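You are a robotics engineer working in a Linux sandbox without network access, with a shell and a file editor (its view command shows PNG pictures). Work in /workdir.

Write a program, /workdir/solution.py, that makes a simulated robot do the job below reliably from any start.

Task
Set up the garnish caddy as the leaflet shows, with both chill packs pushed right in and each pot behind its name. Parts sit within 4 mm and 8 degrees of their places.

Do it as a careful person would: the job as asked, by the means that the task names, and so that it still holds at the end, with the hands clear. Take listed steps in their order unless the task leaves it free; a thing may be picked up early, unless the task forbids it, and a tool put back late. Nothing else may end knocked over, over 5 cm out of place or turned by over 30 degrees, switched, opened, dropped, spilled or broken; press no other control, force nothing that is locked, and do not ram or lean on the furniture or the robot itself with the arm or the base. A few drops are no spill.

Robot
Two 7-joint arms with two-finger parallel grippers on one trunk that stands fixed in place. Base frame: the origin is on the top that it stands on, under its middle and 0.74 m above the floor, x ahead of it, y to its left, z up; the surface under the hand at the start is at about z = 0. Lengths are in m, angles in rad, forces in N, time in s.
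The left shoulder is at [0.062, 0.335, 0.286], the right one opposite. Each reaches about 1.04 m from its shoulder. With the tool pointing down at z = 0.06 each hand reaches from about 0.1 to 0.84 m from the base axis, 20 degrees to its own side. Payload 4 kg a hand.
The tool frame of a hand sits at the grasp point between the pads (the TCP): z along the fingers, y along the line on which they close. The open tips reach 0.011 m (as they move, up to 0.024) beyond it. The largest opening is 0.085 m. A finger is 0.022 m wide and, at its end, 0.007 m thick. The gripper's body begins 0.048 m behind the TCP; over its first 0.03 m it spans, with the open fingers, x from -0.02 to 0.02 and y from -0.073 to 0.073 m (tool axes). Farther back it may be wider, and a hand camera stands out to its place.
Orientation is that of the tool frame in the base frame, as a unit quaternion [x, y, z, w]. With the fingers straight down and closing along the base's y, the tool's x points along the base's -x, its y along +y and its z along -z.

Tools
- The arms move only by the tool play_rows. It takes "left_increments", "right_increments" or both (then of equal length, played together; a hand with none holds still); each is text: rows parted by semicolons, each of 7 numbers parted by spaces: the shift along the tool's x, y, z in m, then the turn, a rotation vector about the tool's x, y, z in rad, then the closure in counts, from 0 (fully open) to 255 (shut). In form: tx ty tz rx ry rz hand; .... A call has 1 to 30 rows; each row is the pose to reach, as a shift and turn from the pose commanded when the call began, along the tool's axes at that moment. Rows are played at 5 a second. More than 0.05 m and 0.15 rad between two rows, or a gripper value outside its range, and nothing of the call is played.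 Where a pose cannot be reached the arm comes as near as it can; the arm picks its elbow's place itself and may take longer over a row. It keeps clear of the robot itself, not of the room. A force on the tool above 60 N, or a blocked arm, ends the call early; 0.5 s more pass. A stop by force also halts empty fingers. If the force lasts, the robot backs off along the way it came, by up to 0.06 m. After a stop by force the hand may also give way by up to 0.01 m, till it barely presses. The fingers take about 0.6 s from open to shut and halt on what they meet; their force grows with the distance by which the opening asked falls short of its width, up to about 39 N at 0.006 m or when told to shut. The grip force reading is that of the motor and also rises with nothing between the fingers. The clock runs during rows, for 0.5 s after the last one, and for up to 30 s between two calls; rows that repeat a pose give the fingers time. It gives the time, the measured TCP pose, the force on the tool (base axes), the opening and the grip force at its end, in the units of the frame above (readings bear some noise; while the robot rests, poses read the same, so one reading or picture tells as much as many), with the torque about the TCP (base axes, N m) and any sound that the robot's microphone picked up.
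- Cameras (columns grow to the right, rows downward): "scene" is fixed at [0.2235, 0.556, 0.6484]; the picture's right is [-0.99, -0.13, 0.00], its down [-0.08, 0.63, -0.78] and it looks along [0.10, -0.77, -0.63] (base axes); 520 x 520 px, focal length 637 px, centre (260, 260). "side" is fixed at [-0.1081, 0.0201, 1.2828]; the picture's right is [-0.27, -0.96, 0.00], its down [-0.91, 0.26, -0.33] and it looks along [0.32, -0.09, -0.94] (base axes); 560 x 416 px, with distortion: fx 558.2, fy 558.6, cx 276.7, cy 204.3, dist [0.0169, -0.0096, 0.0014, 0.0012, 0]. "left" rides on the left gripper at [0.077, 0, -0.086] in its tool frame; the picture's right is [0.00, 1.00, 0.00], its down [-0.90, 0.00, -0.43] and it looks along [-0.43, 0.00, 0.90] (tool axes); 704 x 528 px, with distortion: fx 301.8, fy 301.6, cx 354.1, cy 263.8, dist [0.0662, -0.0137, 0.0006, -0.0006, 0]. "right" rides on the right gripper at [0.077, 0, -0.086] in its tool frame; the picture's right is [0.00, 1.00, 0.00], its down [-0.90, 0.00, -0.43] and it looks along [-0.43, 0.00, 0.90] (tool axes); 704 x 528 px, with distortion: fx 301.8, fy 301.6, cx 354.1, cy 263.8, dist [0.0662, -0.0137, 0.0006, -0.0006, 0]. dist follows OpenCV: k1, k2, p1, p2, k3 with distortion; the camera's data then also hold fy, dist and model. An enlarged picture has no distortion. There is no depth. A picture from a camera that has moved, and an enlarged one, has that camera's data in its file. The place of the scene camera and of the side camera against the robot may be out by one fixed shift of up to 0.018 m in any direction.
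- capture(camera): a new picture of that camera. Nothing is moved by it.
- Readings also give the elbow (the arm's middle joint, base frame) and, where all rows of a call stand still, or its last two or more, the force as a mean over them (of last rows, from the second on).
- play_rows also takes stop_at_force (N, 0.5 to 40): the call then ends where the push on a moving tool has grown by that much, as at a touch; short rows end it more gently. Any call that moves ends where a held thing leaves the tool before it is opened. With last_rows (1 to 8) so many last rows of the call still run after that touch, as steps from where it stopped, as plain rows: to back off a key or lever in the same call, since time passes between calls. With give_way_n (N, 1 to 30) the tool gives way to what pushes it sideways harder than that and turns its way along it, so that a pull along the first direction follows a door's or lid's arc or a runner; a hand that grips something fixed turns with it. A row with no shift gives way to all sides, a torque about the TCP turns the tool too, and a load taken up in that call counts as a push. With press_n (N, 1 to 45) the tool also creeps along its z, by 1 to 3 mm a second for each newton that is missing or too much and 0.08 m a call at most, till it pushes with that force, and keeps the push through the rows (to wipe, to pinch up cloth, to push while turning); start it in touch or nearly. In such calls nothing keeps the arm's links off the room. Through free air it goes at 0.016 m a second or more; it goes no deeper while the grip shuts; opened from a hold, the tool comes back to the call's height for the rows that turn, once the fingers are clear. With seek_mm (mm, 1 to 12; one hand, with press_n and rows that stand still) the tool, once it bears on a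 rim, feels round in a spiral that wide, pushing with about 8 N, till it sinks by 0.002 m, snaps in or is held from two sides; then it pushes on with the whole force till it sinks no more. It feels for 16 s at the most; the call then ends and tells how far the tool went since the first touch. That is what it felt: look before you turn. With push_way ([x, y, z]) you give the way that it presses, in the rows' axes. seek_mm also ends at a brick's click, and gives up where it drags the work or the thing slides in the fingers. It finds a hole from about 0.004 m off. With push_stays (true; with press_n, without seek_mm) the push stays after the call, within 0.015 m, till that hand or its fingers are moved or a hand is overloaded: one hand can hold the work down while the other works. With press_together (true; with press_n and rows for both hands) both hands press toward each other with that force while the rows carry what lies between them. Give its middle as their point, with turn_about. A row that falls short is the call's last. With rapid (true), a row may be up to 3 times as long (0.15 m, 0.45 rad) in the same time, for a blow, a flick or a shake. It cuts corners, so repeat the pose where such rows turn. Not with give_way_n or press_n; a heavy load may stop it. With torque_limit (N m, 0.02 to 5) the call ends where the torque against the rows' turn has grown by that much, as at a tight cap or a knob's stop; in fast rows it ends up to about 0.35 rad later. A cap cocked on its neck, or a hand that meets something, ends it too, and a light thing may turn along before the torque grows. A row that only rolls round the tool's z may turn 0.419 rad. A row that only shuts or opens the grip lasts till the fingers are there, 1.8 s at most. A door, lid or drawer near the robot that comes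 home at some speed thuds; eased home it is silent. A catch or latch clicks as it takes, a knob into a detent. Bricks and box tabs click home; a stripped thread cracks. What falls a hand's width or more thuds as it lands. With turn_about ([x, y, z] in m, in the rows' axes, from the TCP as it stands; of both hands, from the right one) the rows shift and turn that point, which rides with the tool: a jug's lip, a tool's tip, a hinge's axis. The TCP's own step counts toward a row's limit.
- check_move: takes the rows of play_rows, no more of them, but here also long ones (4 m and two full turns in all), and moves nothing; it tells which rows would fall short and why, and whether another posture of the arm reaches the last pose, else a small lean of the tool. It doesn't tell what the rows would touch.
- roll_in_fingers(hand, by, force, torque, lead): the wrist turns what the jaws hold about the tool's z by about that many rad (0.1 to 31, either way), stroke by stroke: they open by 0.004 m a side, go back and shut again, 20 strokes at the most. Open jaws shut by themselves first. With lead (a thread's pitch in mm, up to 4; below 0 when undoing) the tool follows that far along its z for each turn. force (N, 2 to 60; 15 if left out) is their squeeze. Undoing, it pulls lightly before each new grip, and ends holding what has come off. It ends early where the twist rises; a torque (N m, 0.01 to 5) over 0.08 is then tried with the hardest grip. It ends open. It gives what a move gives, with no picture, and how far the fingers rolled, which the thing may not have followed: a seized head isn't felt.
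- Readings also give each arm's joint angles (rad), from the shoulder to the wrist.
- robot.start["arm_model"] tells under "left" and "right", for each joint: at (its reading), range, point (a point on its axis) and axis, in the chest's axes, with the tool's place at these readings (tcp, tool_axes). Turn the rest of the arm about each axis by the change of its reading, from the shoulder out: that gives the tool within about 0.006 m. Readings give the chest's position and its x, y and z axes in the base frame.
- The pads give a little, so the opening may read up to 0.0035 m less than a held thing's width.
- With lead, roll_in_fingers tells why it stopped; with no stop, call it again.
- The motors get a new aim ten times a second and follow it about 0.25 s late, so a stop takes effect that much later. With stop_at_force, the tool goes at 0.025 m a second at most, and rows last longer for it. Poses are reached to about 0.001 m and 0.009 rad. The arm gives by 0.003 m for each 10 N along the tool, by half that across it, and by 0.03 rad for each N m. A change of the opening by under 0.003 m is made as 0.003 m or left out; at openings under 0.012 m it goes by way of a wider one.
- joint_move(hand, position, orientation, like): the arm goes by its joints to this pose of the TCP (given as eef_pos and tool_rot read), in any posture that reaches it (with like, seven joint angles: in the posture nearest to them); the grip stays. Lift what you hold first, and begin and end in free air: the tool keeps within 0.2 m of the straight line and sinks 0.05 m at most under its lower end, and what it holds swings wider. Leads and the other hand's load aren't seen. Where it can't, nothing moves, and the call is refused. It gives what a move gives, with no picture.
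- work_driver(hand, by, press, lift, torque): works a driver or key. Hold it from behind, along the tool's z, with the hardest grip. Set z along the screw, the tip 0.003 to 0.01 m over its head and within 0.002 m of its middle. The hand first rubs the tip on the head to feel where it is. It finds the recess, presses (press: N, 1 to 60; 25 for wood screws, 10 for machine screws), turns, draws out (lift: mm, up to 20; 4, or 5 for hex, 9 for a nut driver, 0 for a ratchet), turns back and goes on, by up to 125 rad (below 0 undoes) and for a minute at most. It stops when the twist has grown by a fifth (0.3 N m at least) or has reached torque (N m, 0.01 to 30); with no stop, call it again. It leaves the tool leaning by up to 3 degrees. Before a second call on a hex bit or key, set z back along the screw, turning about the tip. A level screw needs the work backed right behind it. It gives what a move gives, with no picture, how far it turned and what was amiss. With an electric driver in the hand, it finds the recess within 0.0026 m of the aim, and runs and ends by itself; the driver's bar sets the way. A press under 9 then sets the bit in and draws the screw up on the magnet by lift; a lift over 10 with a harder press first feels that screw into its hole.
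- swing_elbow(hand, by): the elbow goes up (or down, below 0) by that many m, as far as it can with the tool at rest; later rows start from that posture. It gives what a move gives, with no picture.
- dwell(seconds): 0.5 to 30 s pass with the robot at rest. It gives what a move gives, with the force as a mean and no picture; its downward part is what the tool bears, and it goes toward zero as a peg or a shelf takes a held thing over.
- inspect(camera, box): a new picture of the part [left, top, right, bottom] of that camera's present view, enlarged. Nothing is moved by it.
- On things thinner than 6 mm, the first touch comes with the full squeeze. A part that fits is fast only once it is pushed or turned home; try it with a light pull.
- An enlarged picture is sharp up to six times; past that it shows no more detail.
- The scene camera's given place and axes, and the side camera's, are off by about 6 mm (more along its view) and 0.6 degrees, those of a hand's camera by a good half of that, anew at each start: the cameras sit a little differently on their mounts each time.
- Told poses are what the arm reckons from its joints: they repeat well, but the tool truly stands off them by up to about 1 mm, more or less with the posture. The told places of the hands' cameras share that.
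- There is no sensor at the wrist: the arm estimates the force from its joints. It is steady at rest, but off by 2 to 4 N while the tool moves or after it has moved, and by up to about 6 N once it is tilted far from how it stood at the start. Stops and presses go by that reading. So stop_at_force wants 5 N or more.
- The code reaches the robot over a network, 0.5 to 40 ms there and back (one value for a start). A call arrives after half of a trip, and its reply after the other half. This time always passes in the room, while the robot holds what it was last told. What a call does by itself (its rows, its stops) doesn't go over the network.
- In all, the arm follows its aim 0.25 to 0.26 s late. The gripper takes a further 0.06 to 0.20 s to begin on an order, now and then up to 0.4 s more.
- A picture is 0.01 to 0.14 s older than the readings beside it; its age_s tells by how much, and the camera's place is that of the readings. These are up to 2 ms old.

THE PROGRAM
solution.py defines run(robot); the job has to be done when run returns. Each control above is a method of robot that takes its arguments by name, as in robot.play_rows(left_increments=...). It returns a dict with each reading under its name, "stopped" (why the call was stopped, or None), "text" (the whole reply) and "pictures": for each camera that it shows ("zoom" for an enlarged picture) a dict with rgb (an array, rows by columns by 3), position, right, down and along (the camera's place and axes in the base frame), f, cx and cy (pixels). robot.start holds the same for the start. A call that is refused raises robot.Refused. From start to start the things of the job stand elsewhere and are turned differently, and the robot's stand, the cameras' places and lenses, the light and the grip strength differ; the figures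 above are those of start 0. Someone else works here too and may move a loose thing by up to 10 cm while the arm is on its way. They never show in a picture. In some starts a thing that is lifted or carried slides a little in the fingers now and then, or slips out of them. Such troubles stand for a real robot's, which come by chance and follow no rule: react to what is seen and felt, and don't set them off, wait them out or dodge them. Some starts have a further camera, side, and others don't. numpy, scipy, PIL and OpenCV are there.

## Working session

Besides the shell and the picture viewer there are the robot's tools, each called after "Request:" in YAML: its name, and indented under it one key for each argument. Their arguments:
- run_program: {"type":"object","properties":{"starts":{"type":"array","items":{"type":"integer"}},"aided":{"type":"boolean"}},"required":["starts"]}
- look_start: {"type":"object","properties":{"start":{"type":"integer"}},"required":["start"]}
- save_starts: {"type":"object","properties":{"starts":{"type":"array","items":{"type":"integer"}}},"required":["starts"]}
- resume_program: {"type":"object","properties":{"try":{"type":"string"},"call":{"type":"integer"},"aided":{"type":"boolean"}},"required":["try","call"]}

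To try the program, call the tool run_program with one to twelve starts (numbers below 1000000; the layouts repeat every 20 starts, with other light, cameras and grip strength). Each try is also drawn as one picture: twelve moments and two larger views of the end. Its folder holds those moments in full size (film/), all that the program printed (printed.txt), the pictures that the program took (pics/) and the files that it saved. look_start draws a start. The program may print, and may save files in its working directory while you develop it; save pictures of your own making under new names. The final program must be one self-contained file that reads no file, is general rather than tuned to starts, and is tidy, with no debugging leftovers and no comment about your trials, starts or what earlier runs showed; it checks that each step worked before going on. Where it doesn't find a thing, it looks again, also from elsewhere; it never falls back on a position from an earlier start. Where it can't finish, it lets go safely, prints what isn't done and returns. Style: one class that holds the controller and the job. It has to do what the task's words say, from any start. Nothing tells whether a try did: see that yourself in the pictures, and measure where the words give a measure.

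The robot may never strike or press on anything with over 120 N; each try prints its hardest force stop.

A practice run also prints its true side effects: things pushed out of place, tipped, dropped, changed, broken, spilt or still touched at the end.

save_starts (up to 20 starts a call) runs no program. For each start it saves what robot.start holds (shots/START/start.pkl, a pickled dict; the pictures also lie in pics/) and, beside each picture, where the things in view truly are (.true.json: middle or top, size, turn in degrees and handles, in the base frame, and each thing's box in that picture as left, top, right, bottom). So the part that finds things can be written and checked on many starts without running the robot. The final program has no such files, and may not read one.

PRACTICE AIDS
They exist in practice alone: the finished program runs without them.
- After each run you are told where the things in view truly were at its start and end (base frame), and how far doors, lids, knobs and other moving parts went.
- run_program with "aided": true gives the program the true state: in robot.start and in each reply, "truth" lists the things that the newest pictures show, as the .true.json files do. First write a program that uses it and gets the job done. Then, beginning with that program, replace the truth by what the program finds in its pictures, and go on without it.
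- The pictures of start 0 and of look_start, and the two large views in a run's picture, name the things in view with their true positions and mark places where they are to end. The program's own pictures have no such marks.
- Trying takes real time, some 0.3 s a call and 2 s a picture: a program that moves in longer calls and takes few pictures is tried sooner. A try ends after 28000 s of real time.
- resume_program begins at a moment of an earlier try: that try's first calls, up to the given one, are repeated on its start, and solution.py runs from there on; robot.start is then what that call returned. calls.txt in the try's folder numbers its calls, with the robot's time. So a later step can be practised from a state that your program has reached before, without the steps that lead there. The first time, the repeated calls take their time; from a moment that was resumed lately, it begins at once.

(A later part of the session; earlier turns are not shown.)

```bash
cd /workdir && sed -n 451,900p src/a_head.py
```

```text
    corners, mix = [], np.ones(3) / 55
    for side in (-1, 1):
        out, y = np.array([0, side, 0]), side * 28.85
        corners += edge([-0.6, y, 44], [0.6, y, 44], out, UP, -METAL, 0.2, (1, 0, 0))
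        corners += edge([-0.9, y, 44], [0.9, y, 44], UP, out, mix, 0.3, (0, 0.4, 1))
        corners += edge([-0.6, y, 0], [0.6, y, 0], out, -UP, mix, 0.25, (1, 0.7, 1))
        for x in (-1.3, 1.3):
            corners += edge([x, y, 20], [x, y, 44], out, [np.sign(x), 0, 0], mix, 8, (1, 0, 1))
    divider = shape(face(rounded(1.3, 29), 44, METAL, 2, least=3), [box(1.3, 29, 0, 44)],
                    ((-40, 320), (0, 0.3), (110, 400)), (0, 0, 22, 24),
                    pinches=[pinch(2.6, 29, 22, z=22, yaw=90), pinch(58, 1.3, 22, z=22),
                             pinch(44, 1.3, 29, z=22, roll=90)],
                    stands=[frame(), frame(z=44, roll=180)],
                    **on_sides(1.3, [frame(), frame(yaw=180)]), **grip(2.6, 24, yaw=90))
    divider.in_hand = with_edges(divider, corners)
    plate = []
    for start, end, out in sides_of(rounded(29, 22, y=22), 0):
        start, end, out = (vector[[2, 0, 1]] for vector in (start, end, out))
        for side in np.array([[-1.0, 0, 0], [1.0, 0, 0]]):
            ends = start + 1.3 * side, end + 1.3 * side
            plate += edge(*ends, out, side, mix / 2, 4, (0, 0.3, 1))
            plate += edge(*ends, out, side, mix / 2, 4, (1, 0, 1))
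    divider.fallen = with_edges(divider, plate)
    return divider


def hood_shape():
    edges = face(rounded(113.5, 33), 38, np.array([-0.2, 0.8, 0.2]) / 25, 4)
    edges += outline(circle(10.6), 38, 58, np.array([0.7, 0.3, -1.0]) / 90, 5, [0])
    boxes = walls(113.5, 33, 3, 0, 38) + [box(113.5, 33, 35, 38), box(10.5, 10.5, 38, 59)]
    return shape(edges, boxes, ((25, 58), (0.5, 1), (50, 400)), (0, 0, 55, 11), opaque=False,
                 pinches=[pinch(22, 4, 9, z=50, yaw=a) for a in (0, 90)],
                 turns=[frame(), frame(yaw=180)], **grip(22, 42, yaw=90, play=4))


def block_shape():
    ridges = [box(40, half, 5, 20, y=side * y) for side in (-1, 1)
              for half, y in ((15.4, 17.5), (6.45, 43.55))]
    return shape(outline(rounded(40, 50), 0, 20, np.array([1.0, 0.0, -1.0]) / 70),
                 [box(40, 50, 0, 5)] + ridges, ((18, 45), (0.25, 0.62), (80, 260)), (0, 0, 15, 45),
                 turns=[frame(), frame(yaw=180)])


def board_shape():
    return shape(face(rounded(290, 160), 0, np.array([-1.0, 0.0, 1.0]) / 70, 10),
                 [box(290, 160, -99, 0)], ((-40, 320), (0, 0.2), (50, 140)), (0, 0, 0, 200))


SHAPES = {
    'caddy': caddy_shape(), 'chill pack': pack_shape(), 'divider': divider_shape(),
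    'cherry pot': pot_shape(np.array([1.0, -1.0, 0.0]) / 90, (-20, 6), (0.42, 1), (45, 300)),
    'olive pot': pot_shape(np.array([-0.6, 1.0, -0.4]) / 50, (60, 150), (0.35, 1), (35, 260)),
    'lemon pot': pot_shape(np.array([0.3, 0.7, -1.0]) / 130, (38, 62), (0.45, 1), (100, 400)),
    'onion pot': pot_shape(np.array([0.2, 0.3, 0.5]) / 70, (-40, 320), (0, 0.25), (130, 400)),
    'pick cup': cup_shape(), 'hood': hood_shape(), 'block': block_shape(), 'board': board_shape()}


# ---------------------------------------------------------------- pictures
# A view holds a picture, balanced so that the board reads (100, 100, 100), with its camera.

ON_TOP = np.array([20, 20, 0.4, 0.03, 0.03, 20])
IN_SLOT = np.array([0.6, 10, 0.4, 0.03, 0.03, 0.6])
FREE = np.array([20, 20, 10, 1, 1, 10])
LOOSE = np.full(6, 20.0)
FIXED = np.full(6, 0.01)
OPEN = 0.11


def project(view, points):
    """Pixel places of points; far outside the picture where the camera can't see them."""
    local = apply(inv(view.camera), points)
    depth = np.maximum(local[..., 2], 1e-3)
    x, y = local[..., 0] / depth, local[..., 1] / depth
    square = x * x + y * y
    k1, k2, p1, p2 = view.dist[:4]
    gain = 1 + k1 * square + k2 * square ** 2
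    pixels = np.stack([x * gain + 2 * p1 * x * y + p2 * (square + 2 * x * x),
                       y * gain + 2 * p2 * x * y + p1 * (square + 2 * y * y)], -1)
    return np.where(square[..., None] < 2.6, pixels * view.focus + view.centre, -1e3)


def colours(view, points):
    """Colours seen at points, NaN outside the picture."""
    pixels = project(view, points).astype(np.float32)
    if not pixels.size:
        return np.zeros(pixels.shape[:-1] + (3,), np.float32)
    rows = pixels.reshape(-1, pixels.shape[-2], 2)
    found = cv2.remap(view.rgb, rows, None, cv2.INTER_LINEAR, borderValue=(np.nan,) * 3)
    return found.reshape(pixels.shape[:-1] + (3,))


def tinted(rgb, tint):
    hsv = cv2.cvtColor(np.nan_to_num(rgb).reshape(1, -1, 3), cv2.COLOR_RGB2HSV).reshape(rgb.shape)
    hsv[..., 0] = (hsv[..., 0] + 40) % 360 - 40
    low, high = np.array(tint).T
    return ((hsv >= low) & (hsv <= high)).all(-1)


def in_sight(view, points, blockers):
    """Which points are in the picture and behind none of the blockers (pose, boxes)."""
    pixels = project(view, points)
    seen = ((pixels > 2) & (pixels < np.array(view.rgb.shape[1::-1]) - 3)).all(-1)
    for pose, boxes in [(view.tool, finger_boxes(view.opening))] + blockers:
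        seen[seen] = ~shaded(points[seen], view.camera[:3, 3], pose, boxes)
    return seen


def edges_seen(view, shape, pose, blockers):
    """Places, outward directions and colour mixes of the edge samples that should show, and
    their share of those that face the camera."""
    points = apply(pose, shape.edges[:, 0])
    along, first, second = (shape.edges[:, k] @ pose[:3, :3].T for k in (1, 2, 3))
    always, bevel, mirror = shape.edges[:, 5].T[..., None]
    ray = unit(view.camera[:3, 3] - points)
    facing = np.where(always[:, 0], dot(first, ray) > 0.15,
                      (dot(first, ray) > 0) != (dot(second, ray) > 0))
    facing &= norm(np.cross(along, ray), axis=1) > 0.25
    outward = unit(np.cross(along, ray))
    outward *= np.sign(dot(outward, second + first * (1 - always)))[:, None]
    points += bevel * (outward - first - second)
    seen = facing.copy()
    own = [(pose, shape.boxes)] if shape is SHAPES['caddy'] else []
    seen[facing] = in_sight(view, points[facing], blockers + own)
    mixes = np.c_[shape.edges[:, 4], mirror]
    return points[seen], outward[seen], mixes[seen], seen.sum() / max(facing.sum(), 1)


def contrast(change, mixes):
    """How strongly changes of colour, from outside to inside, speak for edges."""
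    weighted = np.nan_to_num(change) * mixes[..., :3]
    return np.where(mixes[..., 3], np.abs(weighted).sum(-1), weighted.sum(-1))


def match(view, points, outward, mixes, reach):
    """For each edge sample: how far out the edge is seen, its strength, and a pixel's size."""
    pixel = norm(points - view.camera[:3, 3], axis=1) / view.focus[0]
    step = np.maximum(reach / 10, 0.55 * pixel)
    places = np.arange(-15, 16)
    line = points[:, None] + (step[:, None] * places)[..., None] * outward[:, None]
    taps = np.arange(-4, 5)
    kernel = -taps * np.exp(-0.5 * (taps / 1.4) ** 2)
    windows = np.lib.stride_tricks.sliding_window_view(colours(view, line), len(taps), axis=1)
    drop = contrast(windows @ kernel / kernel[:4].sum(), mixes[:, None])
    before, here, after = drop[:, :-2], drop[:, 1:-1], drop[:, 2:]
    offsets = step[:, None] * places[5:-5]
    nearness = np.exp(-(offsets / np.maximum(reach, 2 * pixel)[:, None]) ** 2)
    merit = np.sqrt(np.clip(here, 0, 1.5)) * nearness * ((here >= before) & (here > after))
    best = np.arange(len(points)), merit.argmax(1)
    bend = np.minimum(before[best] - 2 * here[best] + after[best], -1e-6)
    between = np.clip(0.5 * (before[best] - after[best]) / bend, -1, 1)
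    return offsets[best] + between * step, here[best] * (merit[best] > 0), pixel


def fit(views, shape, pose, blockers, spread, reach=6.0, axes=np.eye(3), prior=None):
    """Fit a pose to the edges in views. spread is how far it may be expected to shift along and
    turn about the axes. Gives the pose, the share of the edges in sight that were found
    (support), and the share that was in sight."""
    prior = pose if prior is None else prior
    stiffness = np.diag(1 / np.square(spread))
    reaches = [max(reach * 0.7 ** k, 0.9) for k in range(int(np.log(reach / 0.9) / 0.357) + 4)]
    for reach in reaches:
        slopes, offsets, weights, found, shares = [], [], [], [], []
        middle = apply(pose, shape.middle)
        for view in views:
            points, outward, mixes, share = edges_seen(view, shape, pose, blockers)
            offset, strength, pixel = match(view, points, outward, mixes, reach)
            slopes.append(np.c_[outward @ axes,
                                np.radians(np.cross(points - middle, outward)) @ axes])
            offsets.append(offset)
            weights.append(np.clip((strength - 0.08) / 0.25, 0, 1) / (0.25 + pixel ** 2))
            found.append((strength > 0.15) & (np.abs(offset) < 0.5 + 0.9 * pixel))
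            shares.append(share)
        slopes, offsets, weights, found = map(np.concatenate, (slopes, offsets, weights, found))
        if len(found) < 8:
            return Record(pose=prior, support=0.0, share=0.0)
        away = np.r_[(middle - apply(prior, shape.middle)) @ axes,
                     difference(pose, prior)[1] @ axes]
        change = np.zeros(6)
        for scale in reach * np.array([0.6, 0.3, 0.2]):
            trust = weights / (1 + ((offsets - slopes @ change) / scale) ** 2) / max(reach, 1)
            change = np.linalg.solve(slopes.T @ (slopes * trust[:, None]) + stiffness,
                                     slopes.T @ (trust * offsets) - stiffness @ away)
        pose = turned(pose, axes @ change[3:])
        pose = shifted(pose, middle + axes @ change[:3] - apply(pose, shape.middle))
    return Record(pose=pose, support=found.mean(), share=max(shares))


def scan(views, shape, poses, shifts, blockers, width):
    """Try all the poses with all the shifts; gives (score, pose) for each pose, best first."""
    results = []
    for pose in poses:
        score = np.zeros(len(shifts))
        for view in views:
            points, outward, mixes, _ = edges_seen(view, shape, pose, blockers)
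            every = slice(None, None, len(points) // (70 if len(views) == 1 else 30) + 1)
            points, outward, mixes = points[every] + shifts[:, None], outward[every], mixes[every]
            if len(outward) >= 8:
                change = (colours(view, points - width * outward)
                          - colours(view, points + width * outward))
                score += np.clip(contrast(change, mixes), -0.2, 0.6).mean(1)
        if score.any():
            results.append((score.max(), shifted(pose, shifts[score.argmax()])))
    return sorted(results, key=lambda result: -result[0])


def slid_pose(views, shape, pose, blockers):
    """Fit a held thing, which is still at pose unless it has sunk or swung between the pads."""
    tool = views[0].tool
    pivot, axes = tool @ frame(z=tip_reach(views[0].opening) - 8), tool[:3, :3]
    best, starts = fit(views, shape, pose, blockers, FIXED, 0.9), [pose]
    if best.support < 0.8:
        swung = [pivot @ frame(yaw=yaw, pitch=pitch) @ inv(pivot) @ pose
                 for pitch in range(-30, 31, 3)
                 for yaw in (range(-12, 13, 2) if shape.play > 1 else [0])]
        for poses, across in ([pose], [0]), (swung, [0]), (swung, np.arange(-8, 9, 2)):
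            shifts = grid(across, np.arange(2.4 * shape.half.min() + 16)) @ [axes[:, 0], -UP]
            starts += [start for _, start in scan(views[:1], shape, poses, shifts, blockers, 1.2)[:2]]
    merit, spread = best.support + 0.08, np.array([1, 0.5, 5, 0.3, 8, shape.play])
    for start in starts:
        found = fit(views, shape, start, blockers, spread, 2, axes)
        shift, turn = difference(found.pose @ inv(pose) @ pivot, pivot)
        doubt = 0.02 * (norm(shift[:2]) + max(0, shift[2])) + 0.003 * norm(shift) + 0.01 * norm(turn)
        if found.support - doubt > merit:
            best, merit = found, found.support - doubt
    return best


def patches(view, shape, height, region, blockers, count=4):
    """Places at a height, within region (pose, half sizes), where the shape's tint shows."""
    pose, (half_x, half_y) = region
    xs, ys = np.arange(-half_x, half_x, 3), np.arange(-half_y, half_y, 3)
    points = apply(pose, grid(xs, ys, [0]))
    points[:, 2] = height
    mask = tinted(colours(view, points.reshape(len(xs), len(ys), 3)), shape.tint).ravel()
    mask[mask] = in_sight(view, points[mask], blockers)
    mask = mask.reshape(len(xs), len(ys)).astype(np.float32)
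    sigma = shape.patch[3] / 3
    blob = (cv2.GaussianBlur(mask, (0, 0), 0.6 * sigma, borderType=cv2.BORDER_CONSTANT)
            - 0.6 * cv2.GaussianBlur(mask, (0, 0), 1.4 * sigma, borderType=cv2.BORDER_CONSTANT))
    peaks = np.flatnonzero((blob == cv2.dilate(blob, np.ones((9, 9)))) & (blob > 0.1))
    return points[sorted(peaks, key=lambda k: -blob.flat[k])[:count]]


def tint_share(view, shape, pose, blockers):
    """How much of the thing's patch shows its tint."""
    radius = min(shape.patch[3], 30) * 0.6
    points = apply(pose, grid(*[np.linspace(-radius, radius, 7)] * 2, [0]) + shape.patch[:3])
    points = points[in_sight(view, points, blockers)]
    return tinted(colours(view, points), shape.tint).mean() if len(points) else 0.0


def search(view, shape, region, blockers, level=BOARD_TOP):
    """All likely poses of a shape that rests at a level, best first."""
    stride = min(15.0, np.degrees(7 / shape.radius))
    reach = min(0.5 * shape.patch[3], 30)
    shifts = grid(*[np.arange(-reach, reach + 1, 3)] * 2, [0])
    results = []
    for place in patches(view, shape, level + shape.patch[2], region, blockers):
        poses = [frame(*place, yaw) @ frame(*-shape.patch[:3])
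                 for yaw in np.arange(0, 360 / len(shape.turns), stride)]
        for _, pose in scan([view], shape, poses, shifts, blockers, 2.5)[:2]:
            found = fit([view], shape, pose, blockers, ON_TOP, 5)
            found.merit = (found.support * min(1, found.share / 0.6)
                           * min(1, tint_share(view, shape, found.pose, blockers) / 0.4))
            found.level, found.holder = level, None
            if not shape.mouth or openness([view], shape, found.pose, blockers) >= OPEN:
                results.append(found)
    return sorted(results, key=lambda found: -found.merit)


def openness(views, shape, pose, blockers):
    """How restless the colours are where the thing's mouth should be; closed faces are even."""
    half, height = shape.mouth
    points = apply(pose, grid(*[np.linspace(-half, half, 9)] * 2, [height]))
    values = []
    for view in views:
        facing = unit(view.camera[:3, 3] - points[40]) @ pose[:3, 2]
        if facing > 0.17 and (seen := in_sight(view, points, blockers)).mean() > 0.5:
            rgb = np.where(seen[:, None], colours(view, points), np.nan).reshape(9, 9, 3)
            bends = [np.abs(np.diff(rgb, 2, axis)).ravel() for axis in (0, 1)]
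            values.append(np.nanmean(np.concatenate(bends)) / np.nanmean(rgb))
    return np.median(values) if values else OPEN


def lump_poses(views, shape, around, solids):
    """Rough poses of a tinted thing that may lie any way up, where all views show its tint."""
    span = np.arange(-220, 221, 5)
    points = grid(around[0] + span, around[1] + span, np.arange(5, 126, 5))
    votes = [np.where(np.isnan(rgb[..., 0]), 0.55, tinted(rgb, shape.tint))
             for rgb in (colours(view, points.reshape(len(span) ** 2, -1, 3)) for view in views)]
    hull = np.mean(votes, axis=0).ravel() ** 4
    for pose, boxes in solids:
        likely = np.flatnonzero(hull > 0.1)
        hull[likely[gap_to(points[likely], pose, boxes) < 3]] = 0
    hull = gaussian_filter(hull.reshape(len(span), len(span), -1), min(shape.patch[3], 27) / 10,
                           mode='constant')
    peaks = np.flatnonzero((hull == maximum_filter(hull, 9)) & (hull > 0.5 * hull.max()))
    turns = [frame(yaw=way, pitch=tilt) @ frame(yaw=yaw - way)
             for tilt in range(0, 91 if shape.mouth else 37, 18)
             for way in np.linspace(0, 360, int(19 * np.sin(np.radians(tilt))) + 1, endpoint=False)
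             for yaw in np.arange(0, 360 / len(shape.turns), 15 if shape.radius < 50 else 10)]
    shifts = grid([-6, -3, 0, 3, 6], [-6, -3, 0, 3, 6], [-12, -6, 0, 6, 12])
    for peak in sorted(peaks, key=lambda k: -hull.flat[k])[:3]:
        poses = [frame(*points[peak]) @ turn @ frame(*-shape.patch[:3]) for turn in turns]
        yield [pose for _, pose in scan(views, shape, poses, shifts, [], 3)[:5]]


def doubled(directions):
    """Directions in a picture as unit vectors that are the same for both ways along a line."""
    angles = 2 * np.arctan2(directions[..., 1], directions[..., 0])
    return np.stack([np.cos(angles), np.sin(angles)], -1)


def line_view(view):
    """A view that holds, in place of colours, the directions of its straight edges; with the rays
    to the ends of the long ones."""
    grey = np.clip(18 * np.sqrt(view.rgb.mean(-1)), 0, 255).astype(np.uint8)
    lines = cv2.createLineSegmentDetector(quant=1.0).detect(grey)[0].reshape(-1, 2, 2)
    lengths = norm(lines[:, 0] - lines[:, 1], axis=1)
    canvas = np.zeros(view.rgb.shape, np.float32)
    for line in lines[[k for k in lengths.argsort() if lengths[k] > 9]]:
        cv2.line(canvas, *line.round().astype(int).tolist(),
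                 (*doubled(line[1] - line[0]).tolist(), 1), 3)
    flat = (lines[lengths > 18].reshape(-1, 1, 2) - view.centre) / view.focus
    flat = cv2.undistortPoints(flat, np.eye(3), np.asarray(view.dist))[:, 0]
    rays = np.c_[flat, np.ones(len(flat))].reshape(-1, 2, 3) @ view.camera[:3, :3].T
    return Record(**{**vars(view), 'rgb': cv2.GaussianBlur(canvas, (0, 0), 0.8), 'rays': rays})


def line_scores(line_views, starts, ends):
    """How well the views show edges along straight lines."""
    points = starts[:, None] + np.linspace(0.08, 0.92, 7)[:, None] * (ends - starts)[:, None]
    score = 0
    for view in line_views:
        way = doubled(project(view, ends) - project(view, starts))[:, None]
        seen = np.nan_to_num(colours(view, points))
        score += np.clip(8 * dot(seen[..., :2], way) - 7 * seen[..., 2], 0, 1).mean(1)
    return score / len(line_views)


def straight_edges(line_views, around, length, solids):
    """Straight edges of about a length, placed in space where the other views show them too."""
    heights, found = grid(*[np.arange(0, 120, 2.5)] * 2)[..., None], []
    for view in line_views:
        eye = view.camera[:3, 3]
        for rays in view.rays:
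            ends = eye + rays * (heights - eye[2]) / np.minimum(rays[:, 2:], -1e-3)
            ends = ends[(np.abs(norm(ends[:, 0] - ends[:, 1], axis=1) - length + 2) < 4.5)
                        & (norm(ends.mean(1)[:, :2] - around[:2], axis=1) < 125)]
            if len(ends):
                scores = line_scores(line_views, ends[:, 0], ends[:, 1])
                line = np.linspace(*ends[scores.argmax()], 5)
                known = np.median(least_gap(line, solids)) < 1.5
                found.append((scores.max() - 0.4 * known, line[[0, -1]]))
    return [line for _, line in sorted(found, key=lambda item: -item[0])[:40]]


def plate_poses(views, shape, around, solids):
    """Rough poses of a divider that has a straight edge in the views for one of its sides."""
    views, results = [line_view(view) for view in views], []
    corners = np.array([[0, -29, 0], [0, 29, 0], [0, 29, 44], [0, -29, 44]])
    for length, side in (58, frame()), (44, frame(roll=90) @ frame(y=29, z=-22)):
        swings = np.array([frame(y=slide, pitch=swing) @ side
                           for slide in (-2.5, 0, 2.5) for swing in range(0, 360, 4)])
        outlines = np.array([apply(swing, corners) for swing in swings])
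        for start, end in straight_edges(views, around, length, solids):
            x, y, z = unit(end - start)
            base = frame(*(start + end) / 2, np.degrees(np.arctan2(-x, y)), 0,
                         np.degrees(np.arcsin(z)))
            points = apply(base, outlines)
            others = np.roll(points, 1, axis=1)
            seen = line_scores(views, points.reshape(-1, 3), others.reshape(-1, 3)).reshape(-1, 4)
            gaps = least_gap(np.concatenate([(points + others) / 2, points], axis=1), solids)
            seen = np.where(gaps[:, :4] < 0.5, np.minimum(seen, 0.4), seen)
            scores = (np.log(seen + 0.2).sum(1) - 0.5 * np.clip(-gaps - 1.5, 0, 4).sum(1)
                      - 0.3 * np.clip(gaps.min(1) - 5, 0, 10))
            results.append((scores.max(), base @ swings[scores.argmax()]))
    poses = [pose for _, pose in sorted(results, key=lambda result: -result[0])]
    yield poses[:8]
    yield poses[8:24]


def fallen_pose(views, shape, around, solids, blockers, likely):
    """Fit a thing that may lie any way up near a place, resting on the solids; or None.
    The likely poses are tried first."""
    look, best = shape.fallen or shape, Record(merit=0)
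    core = np.vstack([(low + high) / 2 + grid(*[np.linspace(-1, 1, 7)] * 3)
                      * np.maximum((high - low) / 2 - 2, 0) for low, high in shape.boxes])

    def judge(pose):
        found = fit(views, look, pose, blockers, LOOSE, 5)
        inner, outer = (least_gap(apply(found.pose, part), solids) for part in (core, shape.skin))
        found.merit = (found.support * min(1, found.share / 0.6) - np.clip(-inner, 0, 2).mean()
                       - 0.08 * max(0, outer.min() - 3)
                       - norm(found.pose[:2, 3] - around[:2]) / 1500)
        return found

    rough = plate_poses if shape is SHAPES['divider'] else lump_poses
    for poses in itertools.chain([likely], rough(views, look, around, solids)):
        best = max([best, *map(judge, poses)], key=lambda found: found.merit)
        if best.merit > 0.88:
            break
    if best.merit < 0.5:
        return None
    if shape.mouth:
        return max(best.pose, best.pose @ frame(z=2 * shape.patch[2], pitch=180),
                   key=lambda pose: openness(views, shape, pose, blockers))
    return min((best.pose @ stand for stand in shape.stands), key=tilt_of)


def lens_of(shot):
    return {'focus': np.array([shot['f'], shot.get('fy', shot['f'])]),
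            'centre': np.array([shot['cx'], shot['cy']]) - 0.5,
            'dist': shot.get('dist', np.zeros(5))}


def solve_mount(sightings):
    """The correction to a hand camera's told place that makes all its sightings of the caddy
    (told camera pose, caddy pose seen from it) agree; also the caddy's pose and the misfits."""
    corners = grid([-100, 100], [-27, 27], [LINER_TOP])
    seen = [(told, apply(inv(told) @ pose, corners)) for told, pose in sightings]

    def misfit(x):
        mount, caddy = frame(*x[:6]), apply(frame(x[6], x[7], BOARD_TOP, x[8]), corners)
        return np.ravel([apply(told @ mount, local) - caddy for told, local in seen])

    first = sightings[0][1]
    best = least_squares(lambda x: np.r_[misfit(x), x[:3] / 20, x[3:6] / 2],
                         np.r_[np.zeros(6), first[:2, 3], yaw_of(first)], loss='soft_l1')
    x = best.x
    worst = np.abs(misfit(x)).reshape(len(seen), -1).max(1)
    return frame(*x[:6]), frame(x[6], x[7], BOARD_TOP, x[8]), worst
```

```bash
cd /workdir && sed -n 1,480p src/b_job.py
```

```text
# ---------------------------------------------------------------- the job

POTS = ('cherry pot', 'olive pot', 'lemon pot', 'onion pot')
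SWATCHES = unit(np.array([[170, 45, 45], [60, 130, 60], [210, 180, 40], [190, 185, 180]], float))
PARKS = {'left': frame(400, 360, 330, 90) @ DOWN, 'right': frame(630, -345, 550, 180, 60) @ DOWN}
LEAFLET = frame(0, 172, -BOARD_TOP, roll=-36), np.array([box(215, 4, 0, 330)], float)
POST = frame(), np.array([box(50, 45, 0, 700, x=20)], float)
BLOCK_SLOTS = [frame(0, y, 5, 90) for y in (-35, 0, 35)]
LANE = np.array([box(53, 37, 0, 70, y=-70), box(32, 16, 0, 70, y=-118), box(48, 50, 45, 70, y=-84),
                 box(72, 54, 70, 99, y=-84)], float)
BAY_FLOOR, PACK_HOME, PACK_AT_MOUTH, PACK_STAGED = 6.0, -14.0, -76.5, -83.5
TRAVEL_HEIGHT, SWING_HEIGHT, CLEARANCE = 165.0, 205.0, 18.0
TOUCH = 7.0
NUDGES = [(0, 0), (0, 0.6), (0, -0.6), (0, 1.2), (0, -1.2), (0.8, 0), (-0.8, 0), (1.6, 0), (-1.6, 0)]


class CaddyJob:
    """Finds the things with the hand cameras and works with one hand at a time.

    Whatever goes wrong in a step raises RuntimeError; the step is then begun again from a new
    look at the board."""

    def __init__(self, robot):
        self.robot, self.now = robot, robot.start
        self.arms = {hand: arm_from(robot.start, hand) for hand in HANDS}
        self.parked = {hand: links(arm, posture(arm, PARKS[hand])) for hand, arm in self.arms.items()}
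        self.closure = dict.fromkeys(HANDS, 0)
        self.cameras = {}
        for self.hand in HANDS[::-1]:
            shot = robot.start['pictures'][self.hand]
            told = pose_from(shot['position'], np.c_[shot['right'], shot['down'], shot['along']])
            self.cameras[self.hand] = Record(place=inv(self.tool()) @ told, calibrated=False,
                                             size=np.array(shot['rgb'].shape[1::-1]), white=None,
                                             **lens_of(shot))
        self.held, self.pinches_tried, self.names_read = None, [], False
        kinds = ['caddy', 'block', *POTS, *['chill pack'] * 2, 'pick cup', 'hood', *['divider'] * 3]
        self.things = [Record(kind=kind, shape=SHAPES[kind], pose=None, level=BOARD_TOP, lost=True,
                              askew=False, holder=None) for kind in kinds]
        self.caddy, self.block = self.things[:2]
        self.board = frame(340, -80, BOARD_TOP, -90)
        self.seats = (
            [self.seat('chill pack', frame(x, PACK_HOME, BAY_FLOOR), 0) for x in BAYS[::-1]]
            + [self.seat('divider', frame(x, 0, 28), 28) for x in SLOTS[::-1]]
            + [self.seat(kind, frame(z=28), 44) for kind in POTS]
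            + [self.seat('pick cup', frame(RING, 0, 6), 18), self.seat('hood', frame(z=50.3), 22)])

    @staticmethod
    def seat(kind, place, depth):
        """A place in the caddy's frame, with the depth of the close fit that leads to it."""
        return Record(kind=kind, place=place, depth=depth, thing=None, tries=0)

    # ------------------------------------------------------------ moving

    def tool(self):
        turn = Rotation.from_quat(self.now[self.hand + '_tool_rot'])
        return pose_from(self.now[self.hand + '_eef_pos'], turn.as_matrix())

    def opening(self):
        return self.now[self.hand + '_width'] * 1000

    def play(self, poses, **options):
        """Play tool poses as one call; tells whether a touch ended it."""
        back, rows = inv(self.tool()), []
        for pose in poses:
            shift, turn = difference(back @ pose, np.eye(4))
            numbers = ' '.join(f'{value:.5f}' for value in np.r_[shift / 1000, np.radians(turn)])
            rows.append(f'{numbers} {self.closure[self.hand]}')
        self.now = self.robot.play_rows(**{self.hand + '_increments': '; '.join(rows)}, **options)
        stopped = self.now['stopped'] or ''
        if self.held:
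            thing = self.held.thing
            thing.pose = self.tool() @ self.held.grip
            if 'left the tool' in stopped or self.opening() < 0.55 * self.held.width:
                self.held = None
                thing.lost = thing.askew = thing.holder is None
                raise RuntimeError(f'the {thing.kind} slipped out of the fingers')
        if stopped and 'as much as was asked' not in stopped:
            raise RuntimeError(stopped)
        if not stopped and norm(difference(poses[-1], self.tool())[0]) > 8:
            raise RuntimeError('the arm fell short')
        return bool(stopped)

    def path(self, start, end, pace):
        roll = self.now[self.hand + '_joint angles'][6]
        return path_of(self.arms[self.hand], roll, start, end, pace)

    def glide(self, end, pace=40.0, rest=0, **options):
        poses = self.path(self.tool(), end, pace)
        for chunk in np.array_split(np.array(poses + [end] * rest), (len(poses) - 1) // 24 + 1):
            if self.play(chunk, **options):
                return True
        return False

    def feel(self, end, pace=2.0):
        """Go toward a pose; tells whether something was touched on the way."""
        return self.glide(end, pace, stop_at_force=TOUCH)

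    def settle(self, end):
        """Take up what is left between the tool and a pose close by."""
        for _ in range(3):
            shift, turn = difference(end, self.tool())
            if norm(shift) < 0.25 and norm(turn) < 0.2:
                break
            self.glide(end, 5, rest=1)

    def rise(self, height=TRAVEL_HEIGHT):
        tool = self.tool()
        if (lift := height - tool[2, 3]) > 3:
            gentle = self.path(tool, shifted(tool, UP * min(lift, 24)), 8)
            self.play(gentle + self.path(gentle[-1], shifted(tool, UP * lift), 30) + [
                shifted(tool, UP * lift)] * 2)

    def travel(self, end, *later):
        """Move the hand over everything; by the joints, to a posture that suits the later poses,
        where rows would let the elbow wander or have done so."""
        high = self.high(end)
        joints = posture(self.arms[self.hand], high, *later)
        if joints is not None:
            change = np.abs(joints - self.now[self.hand + '_joint angles'])
            if change[0] + 1.5 * change[2] > 0.55 or (change[4:] > [0.5, 0.7, 1.2]).any():
                self.rise(SWING_HEIGHT)
                with contextlib.suppress(self.robot.Refused):
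                    self.now = self.robot.joint_move(
                        hand=self.hand, position=(high[:3, 3] / 1000).tolist(), like=joints.tolist(),
                        orientation=Rotation.from_matrix(high[:3, :3]).as_quat().tolist())
        self.rise(TRAVEL_HEIGHT - 10)
        shift, turn = difference(end, self.tool())
        if norm(shift) > 1.5 or norm(turn) > 1:
            self.glide(end, rest=2)

    @staticmethod
    def high(tool):
        return shifted(tool, UP * max(0, SWING_HEIGHT - tool[2, 3]))

    def set_opening(self, opening):
        self.closure[self.hand] = int(np.clip((85.3 - opening) / 0.335, 0, 255))

    def work_fingers(self, opening):
        self.set_opening(opening)
        self.play([self.tool()] * 3)

    def take_hand(self, hand):
        """Park the hand at work and go on with this one."""
        if hand != self.hand:
            self.travel(PARKS[self.hand])
            self.hand = hand
        if not self.cameras[hand].calibrated:
            self.calibrate()

    # ------------------------------------------------------------ looking

    def blockers(self, but=None):
        return [(thing.pose, thing.shape.boxes) for thing in self.things
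                if thing is not but and not thing.lost and thing.shape.opaque]

    def picture(self, around=None):
        """A view from the hand at work, enlarged around some points if they are given."""
        eye, tool = self.cameras[self.hand], self.tool()
        eye.camera = tool @ eye.place
        if around is None:
            shot = self.robot.capture(camera=self.hand)['pictures'][self.hand]
        else:
            pixels = np.clip(project(eye, around), 0, eye.size)
            low, high = pixels.min(0), pixels.max(0)
            half = np.clip((high - low) / 2 + 14, eye.size / 14, eye.size / 2)
            middle = np.clip((low + high) / 2, half, eye.size - half)
            window = [int(value) for value in np.r_[middle - half, middle + half]]
            shot = self.robot.inspect(camera=self.hand, box=window)['pictures']['zoom']
        view = Record(rgb=cv2.GaussianBlur(shot['rgb'].astype(np.float32), (0, 0), 0.6),
                      camera=eye.camera, tool=tool, opening=self.opening(), **lens_of(shot))
        if around is None or eye.white is None:
            eye.white = self.board_colour(view, eye.white)
        view.rgb *= 100 / eye.white
        return view

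    def board_colour(self, view, before):
        spots = apply(self.board, grid(np.arange(-275, 276, 10), np.arange(-145, 146, 10), [0]))
        things = [(thing.pose, thing.shape.boxes) for thing in self.things if not thing.lost]
        greys = colours(view, spots[in_sight(view, spots, things)])
        if len(greys) > 40:
            greys = greys[tinted(greys, ((-40, 320), (0, 0.35), (40, 200)))]
        if len(greys) > 40:
            return np.median(greys, axis=0)
        return np.median(view.rgb, axis=(0, 1)) if before is None else before

    def relocate(self, thing, pose):
        """Note a thing's new pose; what it holds goes with it."""
        for other in self.things:
            if other.holder is thing:
                other.pose = pose @ inv(thing.pose) @ other.pose
        if thing is self.block and thing.pose is None:
            for divider, slot in zip(self.things[-3:], BLOCK_SLOTS):
                divider.pose, divider.level = pose @ slot, BOARD_TOP + slot[2, 3]
                divider.holder, divider.lost = thing, False
        thing.pose, thing.lost = pose, False

    def refit(self, thing, views, reach=5.0, shape=None):
        """Fit a thing that rests about where it was."""
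        prior = shifted(thing.pose, UP * (thing.level - thing.pose[2, 3]))
        spread = IN_SLOT if thing.holder is self.block else np.minimum(ON_TOP, reach / 2)
        return fit(views, shape or thing.shape, thing.pose, self.blockers(thing), spread, reach,
                   prior[:3, :3], prior)

    def is_taken(self, thing, pose):
        """Whether another thing is known to be where this one seems to be."""
        middle = apply(pose, [thing.shape.middle])
        return any(gap_to(middle, other.pose, other.shape.boxes)[0] < 1 for other in self.things
                   if other is not thing and not other.lost)

    def candidates(self, thing, view):
        blockers = self.blockers(thing)
        if thing.kind != 'divider':
            return search(view, thing.shape, (self.board, (300, 170)), blockers)
        results = []
        for slot in [] if self.block.lost else BLOCK_SLOTS:
            pose = self.block.pose @ slot
            shifts = grid([-1, 0, 1], np.arange(-14, 15, 2), [0]) @ pose[:3, :3].T
            for _, pose in scan([view], thing.shape, [pose], shifts, blockers, 1.4):
                found = fit([view], thing.shape, pose, blockers, IN_SLOT, 3, pose[:3, :3])
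                found.merit, found.holder = found.support * min(1, found.share / 0.6), self.block
                found.level = BOARD_TOP + slot[2, 3]
                results.append(found)
        return sorted(results, key=lambda found: -found.merit)

    def update(self, thing, view):
        """Follow a thing in a view, or find it anew; tells whether it was seen."""
        expected, needed = False, 0.6
        if not thing.lost:
            found = self.refit(thing, [view])
            expected = found.share > (0.12 if thing.holder is self.caddy else 0.55)
            if expected and found.support > 0.85:
                self.relocate(thing, found.pose)
                return True
            if not expected and any(twin.lost and twin.kind == thing.kind for twin in self.things):
                return False
            needed = max(0.65, found.support + 0.18) if expected else 0.8
        for other in self.candidates(thing, view):
            if other.merit >= needed and not self.is_taken(thing, other.pose):
                self.relocate(thing, other.pose)
                thing.level, thing.holder = other.level, other.holder
                return True
        if expected and found.support > 0.55:
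            self.relocate(thing, found.pose)
            return True
        if expected and tint_share(view, thing.shape, thing.pose, self.blockers(thing)) < 0.3:
            thing.lost = True
        return False

    def look(self, wanted=None):
        """Take a picture and note where the loose, upright things are. A divider shows well only
        from over it; like what sits in the caddy, it is left alone unless it is wanted."""
        view = self.picture()
        view.seen = [thing for thing in self.things if not thing.askew
                     and (thing is wanted or thing.lost
                          or not (thing.holder or thing.kind == 'divider'))
                     and self.update(thing, view)]
        return view

    def can_look(self, hand, tool):
        joints = self.reach(hand, tool)
        return joints is not None and joints[1] > 0.05 and self.room(tool, None, 85) > 5

    def viewpoint(self, origin, x, y, z, yaws):
        """Move to look from over a place, with the first of the yaws that the arm can take."""
        for yaw in yaws:
            if self.can_look(self.hand, tool := origin @ frame(x, y, z, yaw) @ DOWN):
                self.travel(tool)
                return True
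        return False

    def views_round(self, place):
        """Views of a place from over it and from all sides, by the hand that gets more of them."""
        stands = {hand: [] for hand in HANDS}
        eyes = [frame(*place[:2], 205) @ frame(40)] + [
            frame(*place[:2], 170, way) @ frame(130) for way in (270, 0, 90, 180, 315, 45, 135, 225)]
        for hand, eye in itertools.product(HANDS, eyes):
            tools = (eye @ frame(yaw=180 + yaw) @ frame(77) @ DOWN for yaw in (0, 40, -40, 75, -75))
            if len(stands[hand]) < 5:
                stands[hand] += itertools.islice((t for t in tools if self.can_look(hand, t)), 1)
        self.take_hand(max(HANDS, key=lambda hand: len(stands[hand]) + 1.5 * (hand == self.hand)))
        views = []
        for tool in stands[self.hand]:
            self.set_opening(85.3)
            self.travel(tool)
            views.append(self.look())
        return views

    def hunt(self, thing):
        """Find a thing that may lie any way up: in its seat, near its last place, or anywhere."""
        shape, likely = thing.shape, []
        thing.lost = thing.askew = True
        places = list(apply(self.board, grid([-200, 0, 200], [-90, 70], [0])))
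        if thing.pose is not None:
            likely, last = [thing.pose], apply(thing.pose, shape.middle)
            places = [last] + sorted(places, key=lambda place: norm(place - last))
        if thing.kind == 'divider' and not self.block.lost:
            likely += [self.block.pose @ slot for slot in BLOCK_SLOTS]
        for place in places:
            for _ in range(2):
                views = self.views_round(place)
                if any(self.sits_in(thing, seat, views) for seat in self.free_seats(thing.kind)):
                    return
                pose = None if len(views) < 2 else fallen_pose(
                    views, shape, place, self.solids(thing) + [self.floor()],
                    self.blockers(thing), likely)
                if pose is None:
                    break
                place, before, likely = apply(pose, shape.middle), place, [pose] + likely
                if norm((place - before)[:2]) < 70:
                    self.note_rest(thing, pose)
                    return
        raise RuntimeError(f'the {thing.kind} is not to be seen')

    def note_rest(self, thing, pose):
        """Note the pose in which a thing was found, and whether it stands as things are taken."""
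        shape, holder = thing.shape, None
        level = levelled(pose, shape.middle)
        tipped = norm(difference(level, pose)[1])
        for slot in BLOCK_SLOTS if thing.kind == 'divider' and not self.block.lost else []:
            across, along, height = (inv(self.block.pose @ slot) @ level)[:3, 3]
            if abs(across) < 3 and abs(along) < 15 and abs(height) < 4 and tilt_of(pose) < 11:
                pose, holder = self.block.pose @ slot @ frame(y=along), self.block
        if not holder and tipped < 1.5 + np.degrees(3 / shape.radius):
            pose = level
        lowest = apply(pose, shape.skin)[:, 2].min()
        for height in [] if holder else [0, BOARD_TOP] + [BOARD_TOP + 20] * (pose is level):
            if abs(lowest - height) < 2.8:
                pose = shifted(pose, UP * (height - lowest))
        thing.pose, thing.level, thing.holder, thing.lost = pose, pose[2, 3], holder, False
        thing.askew = tilt_of(pose) > 1

    def survey(self):
        """Look over the board, from more and more places while something is missing."""
        for x, y, z, yaws in [(0, -30, 290, [90]), (-130, 0, 200, [90, -90]),
                              (130, 0, 200, [90, -90]), (0, 20, 290, [-90]),
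                              (-160, -40, 200, [180, -90]), (160, -40, 200, [0, -90])]:
            self.set_opening(85.3)
            if self.viewpoint(self.board, x, y, z, yaws):
                self.look()
                if not any(thing.lost for thing in self.things):
                    return

    def find_board(self):
        """Find the caddy, and the board under it, before the camera's place is known well."""
        shape = self.caddy.shape
        for x, y, yaw in [(0, -30, 90), (0, 20, -90), (-120, -30, 90), (120, -30, 90)]:
            if not self.viewpoint(self.board, x, y, 290, [yaw]):
                continue
            view = self.picture()
            rough = search(view, shape, (self.board, (260, 170)), [])[:4]
            fits = [fit([view], shape, found.pose @ frame(yaw=turn), [], FREE, 5)
                    for found in rough for turn in (0, 180)]
            best = max(fits, key=lambda found: found.support * found.share, default=None)
            if best and best.support > 0.65:
                self.relocate(self.caddy, best.pose)
                poses = [frame(*best.pose[:3, 3], turn) for turn in range(-120, -59, 3)]
                shifts = grid(*[np.arange(-120, 121, 6)] * 2, [0])
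                board = scan([view], SHAPES['board'], poses, shifts, [], 6)[0][1]
                board = fit([view], SHAPES['board'], board, [], ON_TOP, 10).pose
                self.board = frame(*board[:2, 3], BOARD_TOP, yaw_of(board))
                return
        raise RuntimeError('the caddy is not to be seen')

    def calibrate(self):
        """Find how this hand's camera really sits, from views of the caddy all round."""
        self.set_opening(85.3)
        if self.caddy.lost:
            self.find_board()
        shape, sightings = self.caddy.shape, []
        stands = [(0, -20, 270, 90), (-50, 0, 150, 90), (0, 0, 180, 180), (50, 0, 150, 270),
                  (0, 0, 180, 0)]
        pose, shifts = self.caddy.pose, grid(*[np.arange(-20, 21, 2)] * 2, [0])
        for x, y, z, yaw in stands:
            if not self.viewpoint(self.caddy.pose, x, y, z, [yaw]):
                continue
            view = self.picture(apply(pose, shape.edges[:, 0]))
            blockers = self.blockers(self.caddy)
            for _, rough in scan([view], shape, [pose], shifts, blockers, 2):
                found = fit([view], shape, rough, blockers, FREE, 5)
                if found.support > 0.65:
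                    pose = found.pose
                    sightings.append((view.camera, pose))
        if len(sightings) >= 4:
            mount, pose, misfits = solve_mount(sightings)
            if misfits.max() < 2:
                eye = self.cameras[self.hand]
                eye.place, eye.calibrated = eye.place @ mount, True
                self.relocate(self.caddy, pose)
                return
        self.caddy.lost = True
        raise RuntimeError('the views of the caddy do not agree')

    def read_names(self):
        """Give each pot the cell behind its name, told by the colour beside the name."""
        dots = [-2, 0, 2]
        spots = grid(np.array(CELLS) - 18.7, [-33.6], [38])[:, None] + grid(dots, [0], dots)
        for y, z in [(-60, 150), (-85, 150), (-45, 180)]:
            if not self.viewpoint(self.caddy.pose, 0, y, z, [90]):
                continue
            self.look()
            points = apply(self.caddy.pose, spots)
            view = self.picture(points.reshape(-1, 3))
            seen = unit(np.median(colours(view, points), axis=1))
            orders = list(itertools.permutations(range(4)))
            errors = [norm(seen[list(order)] - SWATCHES, axis=1).max() for order in orders]
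            if min(errors) < 0.2:
                for seat in self.seats:
                    if seat.kind in POTS:
                        cell = orders[np.argmin(errors)][POTS.index(seat.kind)]
                        seat.place = frame(CELLS[cell], 0, 28)
                self.names_read = True
                return
        raise RuntimeError('the names cannot be read')

    # ------------------------------------------------------------ planning

    def obstacles(self, but):
        return [thing for thing in self.things if thing is not but and not thing.lost]

    def solids(self, but):
        return [(thing.pose, thing.shape.boxes) for thing in self.obstacles(but)]

    def floor(self):
        return self.board, SHAPES['board'].boxes

    def reach(self, hand, *tools):
        """Joint angles that bring a hand to a pose clear of the other, parked arm, and from which
        it gets to the further poses; or None."""
        arm, other = self.arms[hand], self.parked[HANDS[1 - HANDS.index(hand)]]
        joints = posture(arm, *tools)
        clear = joints is not None and cdist(links(arm, joints), other).min() > 115
        return joints if clear else None

    def can_carry(self, hand, start, end):
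        """Whether rows take a hand from over one tool pose to over another."""
        start, end = shifted(start, UP * 80), shifted(end, UP * 80)
        joints = self.reach(hand, start)
        return joints is not None and all(
            self.reach(hand, pose) is not None
            for pose in path_of(self.arms[hand], joints[6], start, end, 20)[::-3])

    def room(self, tool, thing, opening):
        """The least gap between a hand and everything but the thing that it handles. It may just
        touch the board or the table."""
        points = apply(tool, hand_skin(opening))
        gaps = [gap_to(points, self.board @ LEAFLET[0], LEAFLET[1]).min() - 10,
                gap_to(points, *POST).min(), points[:, 1].min() - WALL - 20,
                5 + 10 * least_gap(points, [self.floor()]).min()]
        for other in self.obstacles(thing):
            close = norm(points - apply(other.pose, other.shape.middle), axis=1)
            if (close := close < other.shape.radius + 15).any():
                gaps.append(gap_to(points[close], other.pose, other.shape.boxes).min())
                if apply(tool, WRIST_CORNERS)[:, 2].min() < other.pose[2, 3] + 80:
                    gaps.append(gap_to(apply(other.pose, other.shape.skin), tool, WRIST_BOXES).min())
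        return min(gaps)

    @staticmethod
    def over(tool):
        return shifted(tool, UP * max(TRAVEL_HEIGHT - tool[2, 3], 80))

    def holds(self, hand, thing, pose, spare):
        """The ways in which a hand can hold a thing at a pose, with their costs."""
        arm, shape, ways = self.arms[hand], thing.shape, []
        for turn in shape.turns:
            tool = pose @ turn @ shape.grip
            joints = self.reach(hand, tool, self.over(tool))
            if joints is not None and (room := self.room(tool, thing, shape.width + spare)) > 1:
                cost = (15 * max(0, 8 - room) + 100 * max(0, abs(joints[6]) - 2.4)
                        + 150 * max(0, 0.45 - joints[1]) + max(0, arm.side * tool[1, 3] - 200))
                ways.append(Record(tool=tool, turn=turn, roll=joints[6], cost=cost))
        return ways

    def plan(self, thing, goal, liked=None):
        """The best hand and holds to take a thing from where it is to a goal, or None.
        liked is the side on which the camera should be at the goal."""
        plans = []
        for hand in HANDS:
            picks = self.holds(hand, thing, thing.pose, 12)
            places = self.holds(hand, thing, goal, 8) if picks else []
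            roll = self.now[hand + '_joint angles'][6]
```

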